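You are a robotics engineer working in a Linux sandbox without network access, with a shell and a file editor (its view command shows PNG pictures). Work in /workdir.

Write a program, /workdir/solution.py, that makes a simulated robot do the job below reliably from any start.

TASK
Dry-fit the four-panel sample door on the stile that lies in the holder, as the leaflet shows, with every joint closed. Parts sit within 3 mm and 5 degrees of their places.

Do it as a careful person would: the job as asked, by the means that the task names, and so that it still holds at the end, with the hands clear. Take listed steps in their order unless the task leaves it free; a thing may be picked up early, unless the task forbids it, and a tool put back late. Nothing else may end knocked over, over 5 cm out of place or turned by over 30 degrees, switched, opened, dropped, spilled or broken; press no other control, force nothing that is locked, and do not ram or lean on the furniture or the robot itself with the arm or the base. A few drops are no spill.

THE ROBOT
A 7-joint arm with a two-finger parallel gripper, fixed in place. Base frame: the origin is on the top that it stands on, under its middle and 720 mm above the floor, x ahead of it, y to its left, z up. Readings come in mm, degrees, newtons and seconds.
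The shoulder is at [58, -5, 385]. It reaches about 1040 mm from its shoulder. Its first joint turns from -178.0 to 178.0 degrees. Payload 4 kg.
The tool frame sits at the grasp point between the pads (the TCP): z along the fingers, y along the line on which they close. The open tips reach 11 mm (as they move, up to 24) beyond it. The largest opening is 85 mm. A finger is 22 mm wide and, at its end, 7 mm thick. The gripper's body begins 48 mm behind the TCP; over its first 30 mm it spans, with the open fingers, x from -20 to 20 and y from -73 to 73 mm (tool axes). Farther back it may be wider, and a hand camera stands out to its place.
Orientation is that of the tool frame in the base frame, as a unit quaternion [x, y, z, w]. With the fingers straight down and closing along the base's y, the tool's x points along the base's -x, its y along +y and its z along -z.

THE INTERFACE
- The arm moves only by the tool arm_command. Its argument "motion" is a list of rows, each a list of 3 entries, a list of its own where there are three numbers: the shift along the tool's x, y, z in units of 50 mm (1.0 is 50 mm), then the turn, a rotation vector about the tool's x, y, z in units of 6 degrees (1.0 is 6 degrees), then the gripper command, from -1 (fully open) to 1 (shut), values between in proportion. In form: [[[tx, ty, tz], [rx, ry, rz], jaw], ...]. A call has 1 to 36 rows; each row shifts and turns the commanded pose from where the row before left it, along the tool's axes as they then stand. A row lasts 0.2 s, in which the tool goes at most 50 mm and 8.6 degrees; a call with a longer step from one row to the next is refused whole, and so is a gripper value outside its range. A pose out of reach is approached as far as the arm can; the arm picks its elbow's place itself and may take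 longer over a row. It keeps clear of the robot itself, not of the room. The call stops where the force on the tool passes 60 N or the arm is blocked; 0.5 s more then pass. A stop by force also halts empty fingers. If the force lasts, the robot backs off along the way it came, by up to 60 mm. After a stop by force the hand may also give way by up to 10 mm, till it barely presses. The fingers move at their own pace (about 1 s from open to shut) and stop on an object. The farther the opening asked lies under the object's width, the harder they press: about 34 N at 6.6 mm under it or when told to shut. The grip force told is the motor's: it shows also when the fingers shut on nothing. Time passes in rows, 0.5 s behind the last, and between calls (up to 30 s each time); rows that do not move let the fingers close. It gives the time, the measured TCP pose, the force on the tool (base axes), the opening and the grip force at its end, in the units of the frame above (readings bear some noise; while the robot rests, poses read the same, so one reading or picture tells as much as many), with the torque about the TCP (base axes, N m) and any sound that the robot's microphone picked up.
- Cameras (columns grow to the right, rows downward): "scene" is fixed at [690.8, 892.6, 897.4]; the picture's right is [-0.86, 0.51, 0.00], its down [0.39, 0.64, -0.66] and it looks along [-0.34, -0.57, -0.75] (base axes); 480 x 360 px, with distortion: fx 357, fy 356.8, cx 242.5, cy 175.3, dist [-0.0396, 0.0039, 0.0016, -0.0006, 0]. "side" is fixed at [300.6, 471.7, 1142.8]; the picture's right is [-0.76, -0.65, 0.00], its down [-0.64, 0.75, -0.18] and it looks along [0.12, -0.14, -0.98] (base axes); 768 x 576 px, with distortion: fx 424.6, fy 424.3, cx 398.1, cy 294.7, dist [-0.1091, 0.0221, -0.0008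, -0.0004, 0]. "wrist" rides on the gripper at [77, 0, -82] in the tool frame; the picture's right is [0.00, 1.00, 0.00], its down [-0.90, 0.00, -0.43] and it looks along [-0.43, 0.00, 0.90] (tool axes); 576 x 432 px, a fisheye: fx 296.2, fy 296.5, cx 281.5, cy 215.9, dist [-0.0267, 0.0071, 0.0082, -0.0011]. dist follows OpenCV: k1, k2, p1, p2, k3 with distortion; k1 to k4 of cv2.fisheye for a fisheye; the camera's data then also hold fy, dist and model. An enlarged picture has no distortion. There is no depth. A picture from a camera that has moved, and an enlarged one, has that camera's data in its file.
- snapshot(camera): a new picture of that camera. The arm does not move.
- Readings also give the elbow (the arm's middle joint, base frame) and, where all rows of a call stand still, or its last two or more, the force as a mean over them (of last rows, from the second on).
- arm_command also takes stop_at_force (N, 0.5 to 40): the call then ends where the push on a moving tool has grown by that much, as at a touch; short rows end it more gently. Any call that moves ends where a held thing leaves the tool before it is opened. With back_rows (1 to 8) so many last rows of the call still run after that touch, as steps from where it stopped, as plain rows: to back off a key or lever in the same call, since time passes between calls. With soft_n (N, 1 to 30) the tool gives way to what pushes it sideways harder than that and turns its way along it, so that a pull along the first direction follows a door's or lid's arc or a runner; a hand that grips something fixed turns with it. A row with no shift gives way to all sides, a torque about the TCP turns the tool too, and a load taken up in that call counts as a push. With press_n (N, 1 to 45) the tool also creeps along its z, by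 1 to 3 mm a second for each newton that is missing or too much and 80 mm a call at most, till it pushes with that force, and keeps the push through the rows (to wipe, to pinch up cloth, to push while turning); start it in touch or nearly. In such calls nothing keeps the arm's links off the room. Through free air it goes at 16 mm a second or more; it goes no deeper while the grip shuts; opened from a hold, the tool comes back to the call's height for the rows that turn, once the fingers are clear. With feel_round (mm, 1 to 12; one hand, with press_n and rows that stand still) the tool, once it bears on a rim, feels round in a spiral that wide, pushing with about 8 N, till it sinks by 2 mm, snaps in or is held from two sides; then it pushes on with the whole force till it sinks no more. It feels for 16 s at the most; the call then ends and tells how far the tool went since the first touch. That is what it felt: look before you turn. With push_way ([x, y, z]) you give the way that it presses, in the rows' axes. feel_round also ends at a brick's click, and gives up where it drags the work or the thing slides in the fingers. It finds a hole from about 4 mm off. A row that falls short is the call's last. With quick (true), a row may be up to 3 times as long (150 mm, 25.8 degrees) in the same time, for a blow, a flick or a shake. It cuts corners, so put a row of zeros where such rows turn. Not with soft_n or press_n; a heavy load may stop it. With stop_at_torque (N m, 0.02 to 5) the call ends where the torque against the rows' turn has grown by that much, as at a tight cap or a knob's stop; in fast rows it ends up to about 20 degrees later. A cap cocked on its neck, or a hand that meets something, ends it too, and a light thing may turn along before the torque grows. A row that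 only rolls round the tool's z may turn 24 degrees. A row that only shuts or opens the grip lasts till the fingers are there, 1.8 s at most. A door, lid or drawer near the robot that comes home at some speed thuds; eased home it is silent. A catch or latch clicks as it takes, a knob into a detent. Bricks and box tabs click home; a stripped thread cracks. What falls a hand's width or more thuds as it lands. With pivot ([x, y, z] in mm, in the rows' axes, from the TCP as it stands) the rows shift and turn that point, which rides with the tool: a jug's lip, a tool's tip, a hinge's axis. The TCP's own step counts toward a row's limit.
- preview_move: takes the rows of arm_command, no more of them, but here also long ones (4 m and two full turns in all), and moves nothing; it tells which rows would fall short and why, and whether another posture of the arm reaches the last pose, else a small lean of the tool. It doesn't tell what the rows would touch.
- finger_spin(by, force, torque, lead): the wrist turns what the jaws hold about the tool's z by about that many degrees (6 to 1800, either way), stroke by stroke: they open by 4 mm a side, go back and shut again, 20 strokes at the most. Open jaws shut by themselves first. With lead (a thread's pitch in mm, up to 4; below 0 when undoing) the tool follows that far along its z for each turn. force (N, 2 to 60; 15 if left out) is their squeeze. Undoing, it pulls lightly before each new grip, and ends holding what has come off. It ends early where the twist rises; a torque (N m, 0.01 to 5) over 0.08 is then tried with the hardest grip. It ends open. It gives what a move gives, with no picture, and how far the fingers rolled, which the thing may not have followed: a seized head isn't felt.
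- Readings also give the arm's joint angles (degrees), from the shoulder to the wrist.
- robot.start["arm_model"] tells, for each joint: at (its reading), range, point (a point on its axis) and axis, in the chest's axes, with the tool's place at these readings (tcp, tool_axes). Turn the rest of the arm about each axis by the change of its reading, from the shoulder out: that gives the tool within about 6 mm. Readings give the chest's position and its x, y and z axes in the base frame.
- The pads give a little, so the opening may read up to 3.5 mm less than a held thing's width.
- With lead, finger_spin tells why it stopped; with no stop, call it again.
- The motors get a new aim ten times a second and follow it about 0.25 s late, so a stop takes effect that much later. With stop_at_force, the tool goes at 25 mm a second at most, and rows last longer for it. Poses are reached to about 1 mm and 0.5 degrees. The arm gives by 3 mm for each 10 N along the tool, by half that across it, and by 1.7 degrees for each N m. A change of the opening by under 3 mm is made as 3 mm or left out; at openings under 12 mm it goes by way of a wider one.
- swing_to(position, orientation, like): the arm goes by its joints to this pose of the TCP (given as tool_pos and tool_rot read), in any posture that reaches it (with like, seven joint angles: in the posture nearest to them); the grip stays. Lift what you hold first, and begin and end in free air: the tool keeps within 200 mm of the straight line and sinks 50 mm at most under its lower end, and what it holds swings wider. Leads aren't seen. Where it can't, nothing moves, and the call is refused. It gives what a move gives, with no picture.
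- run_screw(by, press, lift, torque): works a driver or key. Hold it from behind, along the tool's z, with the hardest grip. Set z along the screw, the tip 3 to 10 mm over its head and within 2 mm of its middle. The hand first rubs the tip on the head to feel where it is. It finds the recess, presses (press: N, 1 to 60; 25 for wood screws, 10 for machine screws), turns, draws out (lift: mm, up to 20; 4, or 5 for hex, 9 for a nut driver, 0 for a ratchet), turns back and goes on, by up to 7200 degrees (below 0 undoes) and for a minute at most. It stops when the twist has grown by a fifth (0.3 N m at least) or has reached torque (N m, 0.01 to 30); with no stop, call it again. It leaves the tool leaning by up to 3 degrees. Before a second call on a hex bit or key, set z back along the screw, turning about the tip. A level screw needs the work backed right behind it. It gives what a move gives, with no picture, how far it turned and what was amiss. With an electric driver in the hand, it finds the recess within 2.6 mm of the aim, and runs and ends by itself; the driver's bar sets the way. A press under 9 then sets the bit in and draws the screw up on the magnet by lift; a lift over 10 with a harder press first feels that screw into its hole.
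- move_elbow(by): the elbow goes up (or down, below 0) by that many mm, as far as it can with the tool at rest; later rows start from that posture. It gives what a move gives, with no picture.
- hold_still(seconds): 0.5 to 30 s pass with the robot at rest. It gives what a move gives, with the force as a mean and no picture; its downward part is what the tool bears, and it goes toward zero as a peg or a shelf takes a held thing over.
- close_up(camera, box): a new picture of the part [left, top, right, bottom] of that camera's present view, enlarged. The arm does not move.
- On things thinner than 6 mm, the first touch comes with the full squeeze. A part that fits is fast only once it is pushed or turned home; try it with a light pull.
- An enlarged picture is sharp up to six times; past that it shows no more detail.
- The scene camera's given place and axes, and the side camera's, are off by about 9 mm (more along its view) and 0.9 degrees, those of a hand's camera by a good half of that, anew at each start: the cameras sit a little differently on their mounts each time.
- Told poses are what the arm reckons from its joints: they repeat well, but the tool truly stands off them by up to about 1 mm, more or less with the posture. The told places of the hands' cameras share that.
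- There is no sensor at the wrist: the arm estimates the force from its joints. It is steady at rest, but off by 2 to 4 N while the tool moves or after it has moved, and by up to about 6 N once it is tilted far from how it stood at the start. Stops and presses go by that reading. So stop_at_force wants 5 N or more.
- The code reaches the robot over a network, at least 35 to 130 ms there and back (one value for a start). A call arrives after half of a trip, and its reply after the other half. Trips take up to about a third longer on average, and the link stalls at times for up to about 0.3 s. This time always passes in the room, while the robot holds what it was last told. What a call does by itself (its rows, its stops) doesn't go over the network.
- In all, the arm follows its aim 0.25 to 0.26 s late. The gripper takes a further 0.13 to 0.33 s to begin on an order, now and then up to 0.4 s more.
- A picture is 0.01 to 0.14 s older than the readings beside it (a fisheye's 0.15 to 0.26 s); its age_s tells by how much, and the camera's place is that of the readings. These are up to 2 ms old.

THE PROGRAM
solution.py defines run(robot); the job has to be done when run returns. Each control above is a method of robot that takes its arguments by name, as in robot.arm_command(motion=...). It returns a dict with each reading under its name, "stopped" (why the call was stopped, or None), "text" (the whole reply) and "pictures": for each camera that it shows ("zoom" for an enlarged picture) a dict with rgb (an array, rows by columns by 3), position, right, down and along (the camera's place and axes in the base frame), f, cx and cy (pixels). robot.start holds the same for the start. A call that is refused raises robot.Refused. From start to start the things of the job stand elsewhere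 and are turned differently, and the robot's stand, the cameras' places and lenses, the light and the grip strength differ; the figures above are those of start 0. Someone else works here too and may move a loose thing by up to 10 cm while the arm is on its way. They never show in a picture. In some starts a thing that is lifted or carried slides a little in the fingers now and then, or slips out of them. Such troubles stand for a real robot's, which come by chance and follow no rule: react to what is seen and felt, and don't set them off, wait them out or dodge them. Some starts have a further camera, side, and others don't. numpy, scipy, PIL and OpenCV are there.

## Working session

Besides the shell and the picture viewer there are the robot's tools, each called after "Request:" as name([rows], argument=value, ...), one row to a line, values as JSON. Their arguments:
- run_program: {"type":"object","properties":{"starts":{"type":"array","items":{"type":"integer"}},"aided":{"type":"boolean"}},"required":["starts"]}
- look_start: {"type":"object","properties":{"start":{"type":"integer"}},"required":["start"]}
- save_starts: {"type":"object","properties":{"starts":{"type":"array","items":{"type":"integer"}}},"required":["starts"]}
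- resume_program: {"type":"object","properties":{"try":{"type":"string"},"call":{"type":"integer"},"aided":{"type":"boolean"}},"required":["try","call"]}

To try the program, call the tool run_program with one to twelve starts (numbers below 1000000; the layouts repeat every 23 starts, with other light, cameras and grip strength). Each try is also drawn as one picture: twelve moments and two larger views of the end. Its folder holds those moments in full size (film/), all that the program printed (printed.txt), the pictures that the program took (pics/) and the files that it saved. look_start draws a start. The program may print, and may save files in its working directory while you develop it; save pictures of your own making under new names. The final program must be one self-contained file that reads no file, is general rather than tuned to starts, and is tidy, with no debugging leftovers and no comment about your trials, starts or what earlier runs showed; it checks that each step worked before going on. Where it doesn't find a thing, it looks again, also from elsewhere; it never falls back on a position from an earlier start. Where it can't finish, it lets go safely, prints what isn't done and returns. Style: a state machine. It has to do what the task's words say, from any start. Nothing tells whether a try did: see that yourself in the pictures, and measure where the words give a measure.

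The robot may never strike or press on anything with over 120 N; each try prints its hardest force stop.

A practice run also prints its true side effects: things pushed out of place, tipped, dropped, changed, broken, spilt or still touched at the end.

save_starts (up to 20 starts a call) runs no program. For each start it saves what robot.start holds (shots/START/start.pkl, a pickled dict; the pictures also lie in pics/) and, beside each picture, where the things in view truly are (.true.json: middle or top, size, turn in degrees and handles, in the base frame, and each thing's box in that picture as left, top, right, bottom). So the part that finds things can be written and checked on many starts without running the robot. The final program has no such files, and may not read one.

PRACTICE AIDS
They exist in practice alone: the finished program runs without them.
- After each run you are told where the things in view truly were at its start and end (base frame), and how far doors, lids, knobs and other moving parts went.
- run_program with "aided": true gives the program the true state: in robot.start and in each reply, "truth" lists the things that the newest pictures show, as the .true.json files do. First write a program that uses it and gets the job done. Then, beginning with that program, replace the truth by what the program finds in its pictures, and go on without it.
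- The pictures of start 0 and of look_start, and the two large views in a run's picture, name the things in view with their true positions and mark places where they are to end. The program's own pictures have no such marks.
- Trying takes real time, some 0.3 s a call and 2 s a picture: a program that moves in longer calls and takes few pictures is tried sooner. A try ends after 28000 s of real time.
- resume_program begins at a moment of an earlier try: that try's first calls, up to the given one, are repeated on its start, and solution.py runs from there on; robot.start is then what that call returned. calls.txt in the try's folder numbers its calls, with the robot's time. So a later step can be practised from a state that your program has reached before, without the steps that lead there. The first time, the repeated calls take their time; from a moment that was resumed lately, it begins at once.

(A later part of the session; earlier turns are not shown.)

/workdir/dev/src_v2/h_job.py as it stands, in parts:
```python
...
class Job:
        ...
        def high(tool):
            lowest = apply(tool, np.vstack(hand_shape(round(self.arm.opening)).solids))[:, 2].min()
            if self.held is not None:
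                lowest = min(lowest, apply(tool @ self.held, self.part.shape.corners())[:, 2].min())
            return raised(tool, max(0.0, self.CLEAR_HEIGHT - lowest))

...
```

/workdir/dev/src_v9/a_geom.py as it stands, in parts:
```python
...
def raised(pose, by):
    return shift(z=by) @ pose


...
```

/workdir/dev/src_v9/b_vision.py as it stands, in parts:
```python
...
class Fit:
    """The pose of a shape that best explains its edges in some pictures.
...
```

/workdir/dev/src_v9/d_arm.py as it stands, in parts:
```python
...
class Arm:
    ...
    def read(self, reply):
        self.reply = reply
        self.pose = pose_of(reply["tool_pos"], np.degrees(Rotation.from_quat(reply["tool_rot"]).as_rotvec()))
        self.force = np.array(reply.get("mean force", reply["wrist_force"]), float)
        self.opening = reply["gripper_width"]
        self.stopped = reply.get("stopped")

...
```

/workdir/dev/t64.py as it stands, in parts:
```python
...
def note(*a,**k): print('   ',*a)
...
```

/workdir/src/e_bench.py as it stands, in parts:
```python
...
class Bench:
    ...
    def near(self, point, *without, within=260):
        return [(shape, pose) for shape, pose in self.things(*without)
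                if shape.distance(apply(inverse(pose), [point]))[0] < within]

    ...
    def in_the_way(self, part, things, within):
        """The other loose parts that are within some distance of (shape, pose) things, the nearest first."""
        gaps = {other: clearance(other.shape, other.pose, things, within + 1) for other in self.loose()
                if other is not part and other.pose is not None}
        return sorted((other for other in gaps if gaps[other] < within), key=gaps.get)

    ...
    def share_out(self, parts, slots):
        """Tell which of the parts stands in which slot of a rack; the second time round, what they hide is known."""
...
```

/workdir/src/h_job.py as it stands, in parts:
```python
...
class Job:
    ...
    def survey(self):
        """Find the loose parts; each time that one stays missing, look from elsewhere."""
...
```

```bash
cd /workdir && grep -n "def share_out" -A70 src/e_bench.py && echo ------- && grep -n "def share_out" -A60 dev/src_v9/e_bench.py && grep -n "IN_SLOT" src/*.py
```

```text
301:    def share_out(self, parts, slots):
302-        """Tell which of the parts stands in which slot of a rack; the second time round, what they hide is known."""
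303-        standing = {}
304-        for least in (0.6, 0.72) if parts else ():
305-            others = [self.near(slot[:3, 3]) + [(part.shape, fit.guess) for k, (part, fit) in standing.items() if k != j]
306-                      for j, slot in enumerate(slots)]
307-            fits = {shape: [Fit(self.survey.views, shape, raised(slot, shape.high[2]), self.IN_SLOT, near)
308-                            for slot, near in zip(slots, others)] for shape in {part.shape for part in parts}}
309-            scores = np.array([[(fit.score + fit.support[0]) / 2 for fit in fits[part.shape]] for part in parts])
310-            note("slots", scores.round(2).tolist())
311-            standing = {j: (parts[i], fits[parts[i].shape][j]) for i, j in zip(*linear_sum_assignment(-scores))
312-                        if scores[i, j] > least}
313-        for part, fit in standing.values():
314-            if not self.in_the_way(part, [(part.shape, fit.pose)], -3):
315-                part.pose = fit.pose
316-
317-    # -- finding a part that lies anyhow
318-
319-    def guess_fallen(self, part, survey, count, close_ups=(), searched=()):
320-        """Poses of a part that would account for the wood that shows where none should."""
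321-        racks = [(shape, pose) for shape, pose in self.things() if shape in (HOLDER, BLOCK, STAND)]
322-        others = [(shape, pose) for shape, pose in self.things() if shape in (LEAFLET, ROBOT_PLATE)]
323-        parts = self.things(part, HOLDER, *self.fixtures)
324-        maps = wood_maps(survey, parts, racks, others + [(ROBOT_POSTS, np.eye(4))])
325-        hull = Hull(survey, maps, self.things(part) + [(COLUMN, shift(*place[:2])) for place in searched])
326-        return hull.search(part.shape, count, [Contours(view) for view in close_ups])
327-
328-    def find_fallen(self, part, views, middle):
329-        """Find a part in close pictures of a place, trying it with each of its sides up."""
330-        guesses = views and self.guess_fallen(part, Survey(views + self.survey.views, middle, 450), 3, views)
331-        if not guesses:
332-            return
333-        long = np.eye(3)[part.shape.high.argmax()]
334-        rolls = {"panel": (0,), "muntin": (0, 90)}.get(part.kind, (0, 90, 180, 270)[:8 // max(len(part.twins), 2)])
335-        others = self.near(guesses[0][:3, 3], part)
336-        fits = [Fit(views, part.shape, guess @ spin(*(roll * long)), np.r_[4, 4, 4, 2.5 + 4 * long], others)
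337-                for guess in guesses for roll in rolls]
338-        note("fallen", [(round(f.score, 2), f.count) for f in fits])
339-        best = max(fits, key=lambda fit: (fit.score - 0.5) * fit.count)
340-        best = Fit(views, part.shape, best.pose, np.r_[2, 2, 2, 1 + long], others)
341-        if best.score > 0.65 and best.support[:3].min() > 0.57 and self.could_rest(part, best.pose):
342-            note("found", twist_of(best.pose).round(1), best.score, best.support.round(2), fit=best)
343-            pose = part.pose_in(best)
344-            if part.kind == "stile":
345-                pose = self.along_door(pose) if part.last is None else part.likeliest(pose)
346-            part.pose, part.astray = pose, True
347-
348-    def could_rest(self, part, pose):
349-        """Whether a part in this pose would be borne by something, and not be sunk into the bench or other parts."""
350-        lowest = apply(pose, part.shape.points)[:, 2].min()
351-        door, body = self.things(*self.loose(), *self.fixtures), apply(pose, part.shape.body(300))
352-        buried = sum(shape.holds(apply(inverse(place), body)).mean()
353-                     for shape, place in self.things(part, *self.fixtures))
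354-        borne = min(lowest, clearance(part.shape, pose, self.things(part), 12)) < 12
355-        return borne and buried < 0.3 and min(lowest, clearance(part.shape, pose, door)) > -5
356-
357-    # -- where a part can be put
358-
359-    def seats(self, part):
360-        rest = part.resting(UPRIGHT)
361-        site = self.door @ part.seat @ inverse(rest)
362-        return [Place(0, "seat", site @ spin(z=yaw), rest) for yaw in (0, 180)[:1 + (len(part.twins) == 4)]]
363-
364-    def parking_places(self, part):
365-        """Slots and spots in which the part would rest safely."""
366-        in_slots, on_spots = {"rail": ((), (ON_SIDE, ON_END)),
367-                              "panel": ((UPRIGHT, ON_END), (ON_SIDE, UPRIGHT)),
368-                              "muntin": ((ON_END,), (UPRIGHT, ON_SIDE)),
369-                              "stile": ((), (UPRIGHT, ON_END, ON_SIDE))}[part.kind]
370-        places = [Place(0, "slot", self.fixtures[STAND] @ shift(0, y, SLOT_FLOOR), part.resting(turn))
371-                  for turn in in_slots for y in STAND_SLOTS if STAND in self.fixtures]
-------
286:    def share_out(self, parts, slots):
287-        """Tell which of the parts stands in which slot of a rack."""
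288-        if not parts:
289-            return
290-        fits = {shape: [Fit(self.survey.views, shape, raised(slot, shape.high[2]), (1.5, 1.5, 1, 0.7, 0.7, 0.7),
291-                            self.near(slot[:3, 3])) for slot in slots] for shape in {part.shape for part in parts}}
292-        scores = np.array([[(fit.score + fit.support[0]) / 2 for fit in fits[part.shape]] for part in parts])
293-        note("slots", scores.round(2).tolist())
294-        for i, j in zip(*linear_sum_assignment(-scores)):
295-            shape, pose = parts[i].shape, fits[parts[i].shape][j].pose
296-            if scores[i, j] > 0.68 and not self.in_the_way(parts[i], [(shape, pose)], -3):
297-                parts[i].pose = pose
298-
299-    # -- finding a part that lies anyhow
300-
301-    def guess_fallen(self, part, survey, count, close_ups=(), searched=()):
302-        """Poses of a part that would account for the wood that shows where none should."""
303-        racks = [(shape, pose) for shape, pose in self.things() if shape in (HOLDER, BLOCK, STAND)]
304-        others = [(shape, pose) for shape, pose in self.things() if shape in (LEAFLET, ROBOT_PLATE)]
305-        parts = self.things(part, HOLDER, *self.fixtures)
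306-        maps = wood_maps(survey, parts, racks, others + [(ROBOT_POSTS, np.eye(4))])
307-        hull = Hull(survey, maps, self.things(part) + [(COLUMN, shift(*place[:2])) for place in searched])
308-        return hull.search(part.shape, count, [Contours(view) for view in close_ups])
309-
310-    def find_fallen(self, part, views, middle):
311-        """Find a part in close pictures of a place, trying it with each of its sides up."""
312-        guesses = views and self.guess_fallen(part, Survey(views + self.survey.views, middle, 450), 3, views)
313-        if not guesses:
314-            return
315-        long = np.eye(3)[part.shape.high.argmax()]
316-        rolls = {"panel": (0,), "muntin": (0, 90)}.get(part.kind, (0, 90, 180, 270)[:8 // max(len(part.twins), 2)])
317-        others = self.near(guesses[0][:3, 3], part)
318-        fits = [Fit(views, part.shape, guess @ spin(*(roll * long)), np.r_[4, 4, 4, 2.5 + 4 * long], others)
319-                for guess in guesses for roll in rolls]
320-        note("fallen", [(round(f.score, 2), f.count) for f in fits])
321-        best = max(fits, key=lambda fit: (fit.score - 0.5) * fit.count)
322-        best = Fit(views, part.shape, best.pose, np.r_[2, 2, 2, 1 + long], others)
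323-        if best.score > 0.65 and best.support[:3].min() > 0.57 and self.could_rest(part, best.pose):
324-            note("found", twist_of(best.pose).round(1), best.score, best.support.round(2), fit=best)
325-            pose = part.pose_in(best)
326-            if part.kind == "stile":
327-                pose = self.along_door(pose) if part.last is None else part.likeliest(pose)
328-            part.pose, part.astray = pose, True
329-
330-    def could_rest(self, part, pose):
331-        """Whether a part in this pose would be borne by something, and not be sunk into the bench or the door."""
332-        lowest = apply(pose, part.shape.points)[:, 2].min()
333-        door = self.things(*self.loose(), *self.fixtures)
334-        borne = min(lowest, clearance(part.shape, pose, self.things(part))) < 9
335-        return borne and min(lowest, clearance(part.shape, pose, door)) > -5
336-
337-    # -- where a part can be put
338-
339-    def seats(self, part):
340-        rest = part.resting(UPRIGHT)
341-        site = self.door @ part.seat @ inverse(rest)
342-        return [Place(0, "seat", site @ spin(z=yaw), rest) for yaw in (0, 180)[:1 + (len(part.twins) == 4)]]
343-
344-    def parking_places(self, part):
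345-        """Slots and spots in which the part would rest safely."""
346-        in_slots, on_spots = {"rail": ((), (ON_SIDE, ON_END)),
src/e_bench.py:188:    IN_SLOT = (1.5, 1.5, 1, 0.7, 0.7, 0.7)
src/e_bench.py:307:            fits = {shape: [Fit(self.survey.views, shape, raised(slot, shape.high[2]), self.IN_SLOT, near)
```

```bash
cd /workdir && diff -ru dev/src_v9 src | head -500
```

```text
diff -ru dev/src_v9/e_bench.py src/e_bench.py
--- dev/src_v9/e_bench.py	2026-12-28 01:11:22.963751559 +0000
+++ src/e_bench.py	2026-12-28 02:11:54.653333160 +0000
@@ -184,7 +184,8 @@
 class Bench:
     """What is known of the things on the bench."""
 
-    ON_BENCH = (4, 4, 1.5, 0.2, 0.2, 2)
+    ON_BENCH = (4, 4, 1.5, 0.2, 0.2, 2)         # how far off the first guess of a pose may be
+    IN_SLOT = (1.5, 1.5, 1, 0.7, 0.7, 0.7)
 
     def __init__(self):
         self.parts = door_parts()
@@ -242,59 +243,76 @@
         return False
 
     def find_loose_parts(self, views):
-        """Find the parts that stand in their racks or on the bench; those that don't show have no pose."""
+        """Find the parts that stand in their racks or on the bench; those that are gone have no pose."""
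         self.survey = survey = Survey(views, self.door[:3, 3], 700)
-        survey.claim(HOLDER, at_height(self.door, 0))
+        self.fixtures[LEAFLET] = find_leaflet(survey)
+        for shape, pose in self.things(*self.loose(), BLOCK, STAND):
+            survey.claim(shape, pose)
         before = {part: part.pose for part in self.loose() if not part.astray}
         for part in before:
             part.pose = None
         for part in self.loose():
-            if part.pose is not None:
+            if part.pose is not None and self.in_sight(part.shape, part.pose):
                 fit = Fit(views, part.shape, part.pose, np.repeat((2, 1), 3), self.near(part.pose[:3, 3], part))
                 note("still there", part.name, round(fit.score, 2), fit.count)
-                part.pose = None if fit.score < 0.55 and fit.count > 60 else part.pose
-        self.fixtures[LEAFLET] = find_leaflet(survey)
-        for kind, rack, outline, slots, floor in (("rail", BLOCK, BLOCK_OUTLINE, BLOCK_SLOTS, 34 - TENON),
-                                                  ("panel", STAND, STAND_OUTLINE, STAND_SLOTS, SLOT_FLOOR)):
-            places = [self.fixtures.pop(rack, None)] + [pose for _, pose in survey.candidates(outline, 3)]
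-            pose = self.best_place(rack, places, 0.55)
-            if pose is not None:
-                self.fixtures[rack] = pose
-                self.share_out(self.laid_out(kind), [pose @ shift(0, y, floor) for y in slots])
+                part.pose = None if fit.score < 0.55 else part.pose
+        self.find_rack("rail", BLOCK, BLOCK_OUTLINE, [shift(0, y, 34 - TENON) for y in BLOCK_SLOTS])
+        self.find_rack("panel", STAND, STAND_OUTLINE, [shift(0, y, SLOT_FLOOR) for y in STAND_SLOTS])
         flat = self.laid_out("stile") + self.laid_out("muntin")[::-1]
         for part in flat:
-            outline = STILE_OUTLINE if part.kind == "stile" else MUNTIN_OUTLINE[part.size]
+            outline, least = (STILE_OUTLINE, 0.65) if part.kind == "stile" else (MUNTIN_OUTLINE[part.size], 0.75)
             places = [self.along_door(pose) @ part.resting(UPRIGHT) for _, pose in survey.candidates(outline, 12)
                       if survey.stands_free(part.shape, pose)]
-            part.pose = self.best_place(part.shape, [before[part]] + places[:4], 0.75)
+            part.pose = self.best_place(part.shape, before[part], places[:4], least)
+        for part, pose in before.items():
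+            if part.pose is None and pose is not None and not self.in_sight(part.shape, pose):
+                part.pose = pose
         self.level = survey.bare | survey.cover([(p.shape, p.pose) for p in flat if p.pose is not None], margin=4)
 
+    def in_sight(self, shape, pose):
+        """Whether the survey shows enough of a place to tell if a thing is there."""
+        others = self.near(pose[:3, 3], shape)
+        return sum(len(Probe(view, shape, pose, others, 1).index) for view in self.survey.views) > len(shape.points) / 4
+
+    def find_rack(self, kind, rack, outline, slots):
+        places = [pose for _, pose in self.survey.candidates(outline, 3)]
+        pose = self.best_place(rack, self.fixtures.pop(rack, None), places, 0.55)
+        if pose is not None:
+            self.fixtures[rack] = pose
+            self.share_out(self.laid_out(kind), [pose @ slot for slot in slots])
+
     def along_door(self, pose):
         """The pose, turned end for end if its x runs against that of the door."""
         return pose @ spin(z=180 * opposed(pose, self.door))
 
-    def best_place(self, shape, places, least):
+    def best_place(self, shape, before, places, least):
+        """The place that shows the shape most surely, or where it was before if that is out of sight."""
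+        if before is not None and not self.in_sight(shape, before):
+            return before
         fits = [Fit(self.survey.views, shape, pose, self.ON_BENCH, self.near(pose[:3, 3]))
-                for pose in places if pose is not None]
-        best = max(fits, key=lambda fit: fit.score + fit.support[:2].min(), default=None)
-        note("place", [(round(f.score, 2), f.support[:2].round(2)) for f in fits])
+                for pose in [before] + places if pose is not None and self.in_sight(shape, pose)]
+        best = max(fits, key=lambda fit: (fit.score + fit.support[:2].min() - 0.8) * np.sqrt(fit.count), default=None)
+        note("place", [(round(f.score, 2), f.support[:2].round(2), f.count) for f in fits])
         if best is None or best.score < least:
             return None
         self.survey.claim(shape, best.pose)
         return best.pose
 
     def share_out(self, parts, slots):
-        """Tell which of the parts stands in which slot of a rack."""
-        if not parts:
-            return
-        fits = {shape: [Fit(self.survey.views, shape, raised(slot, shape.high[2]), (1.5, 1.5, 1, 0.7, 0.7, 0.7),
-                            self.near(slot[:3, 3])) for slot in slots] for shape in {part.shape for part in parts}}
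-        scores = np.array([[(fit.score + fit.support[0]) / 2 for fit in fits[part.shape]] for part in parts])
-        note("slots", scores.round(2).tolist())
-        for i, j in zip(*linear_sum_assignment(-scores)):
-            shape, pose = parts[i].shape, fits[parts[i].shape][j].pose
-            if scores[i, j] > 0.68 and not self.in_the_way(parts[i], [(shape, pose)], -3):
-                parts[i].pose = pose
+        """Tell which of the parts stands in which slot of a rack; the second time round, what they hide is known."""
+        standing = {}
+        for least in (0.6, 0.72) if parts else ():
+            others = [self.near(slot[:3, 3]) + [(part.shape, fit.guess) for k, (part, fit) in standing.items() if k != j]
+                      for j, slot in enumerate(slots)]
+            fits = {shape: [Fit(self.survey.views, shape, raised(slot, shape.high[2]), self.IN_SLOT, near)
+                            for slot, near in zip(slots, others)] for shape in {part.shape for part in parts}}
+            scores = np.array([[(fit.score + fit.support[0]) / 2 for fit in fits[part.shape]] for part in parts])
+            note("slots", scores.round(2).tolist())
+            standing = {j: (parts[i], fits[parts[i].shape][j]) for i, j in zip(*linear_sum_assignment(-scores))
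+                        if scores[i, j] > least}
+        for part, fit in standing.values():
+            if not self.in_the_way(part, [(part.shape, fit.pose)], -3):
+                part.pose = fit.pose
 
     # -- finding a part that lies anyhow
 
@@ -328,11 +346,13 @@
             part.pose, part.astray = pose, True
 
     def could_rest(self, part, pose):
-        """Whether a part in this pose would be borne by something, and not be sunk into the bench or the door."""
+        """Whether a part in this pose would be borne by something, and not be sunk into the bench or other parts."""
         lowest = apply(pose, part.shape.points)[:, 2].min()
-        door = self.things(*self.loose(), *self.fixtures)
-        borne = min(lowest, clearance(part.shape, pose, self.things(part))) < 9
-        return borne and min(lowest, clearance(part.shape, pose, door)) > -5
+        door, body = self.things(*self.loose(), *self.fixtures), apply(pose, part.shape.body(300))
+        buried = sum(shape.holds(apply(inverse(place), body)).mean()
+                     for shape, place in self.things(part, *self.fixtures))
+        borne = min(lowest, clearance(part.shape, pose, self.things(part), 12)) < 12
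+        return borne and buried < 0.3 and min(lowest, clearance(part.shape, pose, door)) > -5
 
     # -- where a part can be put
 
diff -ru dev/src_v9/h_job.py src/h_job.py
--- dev/src_v9/h_job.py	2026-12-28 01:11:22.963842789 +0000
+++ src/h_job.py	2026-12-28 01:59:02.290018020 +0000
@@ -254,19 +254,21 @@
         if pairs and self.tries["stuck", self.part] % 2 == 0:
             self.part = pairs[self.tries["stuck", self.part] // 2 % len(pairs)][1]
             return State.MAKE_ROOM
-        for _, piece in pairs:
-            piece.pose = None
+        for part, piece in pairs:
+            for doubtful in [piece] + self.bench.in_the_way(piece, self.bench.way_in(part), 0):
+                doubtful.pose = None
         return State.SURVEY
 
     def make_room(self):
-        """The hand can't get at the part: put a neighbour somewhere else, if there is one."""
+        """The hand can't get at the part or its seat: put what is in the way somewhere else."""
         bench, stuck = self.bench, self.part
-        blocked = [(stuck.shape, stuck.pose)]
-        for other in bench.in_the_way(stuck, bench.way_in(stuck), 0) + bench.in_the_way(stuck, blocked, 30):
+        blocked, on_seat = [(stuck.shape, stuck.pose)], bench.in_the_way(stuck, bench.way_in(stuck), 0)
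+        for other in on_seat + bench.in_the_way(stuck, blocked, 30):
             plan = Planner(self.arm, bench, other).removal(blocked + bench.way_in(stuck)[:1])
             if plan and self.count(other) < 3:
                 self.part, self.plan, other.pose = other, plan, plan.source
                 return State.APPROACH
+        self.part = on_seat[0] if on_seat else stuck
         return State.DRAG
 
     def drag(self):
```

```bash
cd /workdir && cat dev/ed.py && python3 - <<'EOF'
exec(open('dev/ed.py').read())
s=open('src/e_bench.py').read()
a=s.index('    def share_out(self, parts, slots):')
b=s.index('    # -- finding a part that lies anyhow')
new='''    def share_out(self, parts, slots):
        """Tell which of the parts stands in which slot of a rack."""
        if not parts:
            return
        fits = {shape: [Fit(self.survey.views, shape, raised(slot, shape.high[2]), self.IN_SLOT, self.near(slot[:3, 3]))
                        for slot in slots] for shape in {part.shape for part in parts}}
        scores = np.array([[(fit.score + fit.support[0]) / 2 for fit in fits[part.shape]] for part in parts])
        note("slots", scores.round(2).tolist())
        for i, j in zip(*linear_sum_assignment(-scores)):
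            shape, pose = parts[i].shape, fits[parts[i].shape][j].pose
            if scores[i, j] > 0.6 and not self.in_the_way(parts[i], [(shape, pose)], -3):
                parts[i].pose = pose

'''
open('src/e_bench.py','w').write(s[:a]+new+s[b:])
EOF
python3 dev/final.py; cat dev/t63.py; cat dev/drop.sh; cat dev/sum.sh; ls runs | tail -30
```

```text
def rep(f,a,b,n=1):
    p='/workdir/src/'+[x for x in __import__('os').listdir('/workdir/src') if x.startswith(f+'_')][0]; s=open(p).read()
    assert s.count(a)>=1,(f,a)
    assert n!=1 or s.count(a)==1,('many',f,a)
    open(p,'w').write(s.replace(a,b))
def cut(f,a,b,new):
    p='/workdir/src/'+[x for x in __import__('os').listdir('/workdir/src') if x.startswith(f+'_')][0]; s=open(p).read()
    i=s.index(a); j=s.index(b,i) if b else len(s)
    open(p,'w').write(s[:i]+new+s[j:])
2383 lines; long: []
exec(open('/workdir/dev/off.py').read())
import re,ast
cv2.setNumThreads(1)
k=int(sys.argv[1]); jobs=[]
for d in sorted(glob.glob('/workdir/runs/03[3-9]_*')+glob.glob('/workdir/runs/04*')):
    if not os.path.exists(d+'/log.txt'): continue
    n=None
    for l in open(d+'/log.txt'):
        if l.startswith('survey #'): n=int(l.split('#')[1])
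        elif l.startswith("[('") and n: jobs.append((os.path.basename(d),n,ast.literal_eval(l))); n=None
print(len(jobs))
for run,n,old in jobs[k::2]:
    arm,b,vs=loadjob(run,n)
    b.find_loose_parts(vs); out=[]
    for p in b.loose():
        o=[x for nm,x in old if nm==p.name][0]
        same=[x for nm,x in old if nm.split('(')[0]==p.name.split('(')[0] and x]
        if p.pose is None:
            if o is not None: out.append('LOST '+p.name)
        elif not any(norm(np.array(x[:3])-p.pose[:3,3])<5 for x in same): out.append('%s %s %s was %s'%('NEW' if o is None else 'MOVED',p.name,p.pose[:3,3].round(),o and o[:3]))
    if out: print(run,n,len(vs),out,flush=True)
# usage: drop.sh "dict" most seed [rows]
cd /workdir
echo "DROP_P=$1; DROP_MOST=$2; DROP_SEED=$3; DROP_ROWS=${4:-(0,0,0,1,1,2,2,3,4,6,9,13)}" > /tmp/dropcfg.py
sh build.sh dev/x_drop.py /tmp/dropcfg.py
for d in /workdir/runs/$1*; do echo "#### $d"; python3 - $d ${2:-200} <<'P'
import sys,re
out=[];line=''
for l in open(sys.argv[1]+'/log.txt'):
    w=l.split()
    if l.startswith('INDUCE'): out.append(line); line='DROP %s %s:'%(w[1],w[2])
    elif l.startswith('found'): line+=' found(%s)'%','.join(str(round(float(x))) for x in re.findall(r'-?[\d.]+',l)[:3])
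    elif l.startswith('no plan'): line+=' NOPLAN'
    elif l.startswith('plan'):
        m=re.search(r'short \S+ (\w+) \[(.*?)\] tilts (\S+) (\S+)',l); z=round(float(m.group(2).split()[2]))
        if m.group(1)!='seat' or float(w[1])>12: line+=' %s@%d(%d/%d)'%(m.group(1),z,float(m.group(3)),float(m.group(4)))
    elif l.startswith('MET'): line+=' MET'
    elif l.startswith('BLOCKED'): line+=' blk'
    elif l.startswith('gap'): line+=' g%.0f'%max(float(x) for x in re.findall(r'-?[\d.]+',l)[:2])
    elif l.startswith('swing refused'): line+=' noswing'
    elif l.startswith('==') and w[1] in('SURVEY','MAKE_ROOM','DRAG','PARK','SET_DOWN','GIVE_UP','RECOVER'): line+=' '+{'SURVEY':'S','RECOVER':'R'}.get(w[1],w[1])
out.append(line)
for o in out: print(' ',o[:int(sys.argv[2])])
P
done
036_start1
036_start2
036_start3
036_start4
036_start5
036_start6
036_start9
037_start0
037_start10
037_start2
037_start4
037_start7
037_start9
038_start1
038_start11
038_start5
038_start8
039_start12
039_start13
039_start14
039_start15
039_start16
039_start17
040_start18
040_start19
040_start20
040_start21
040_start22
041_start22
041_start45
```

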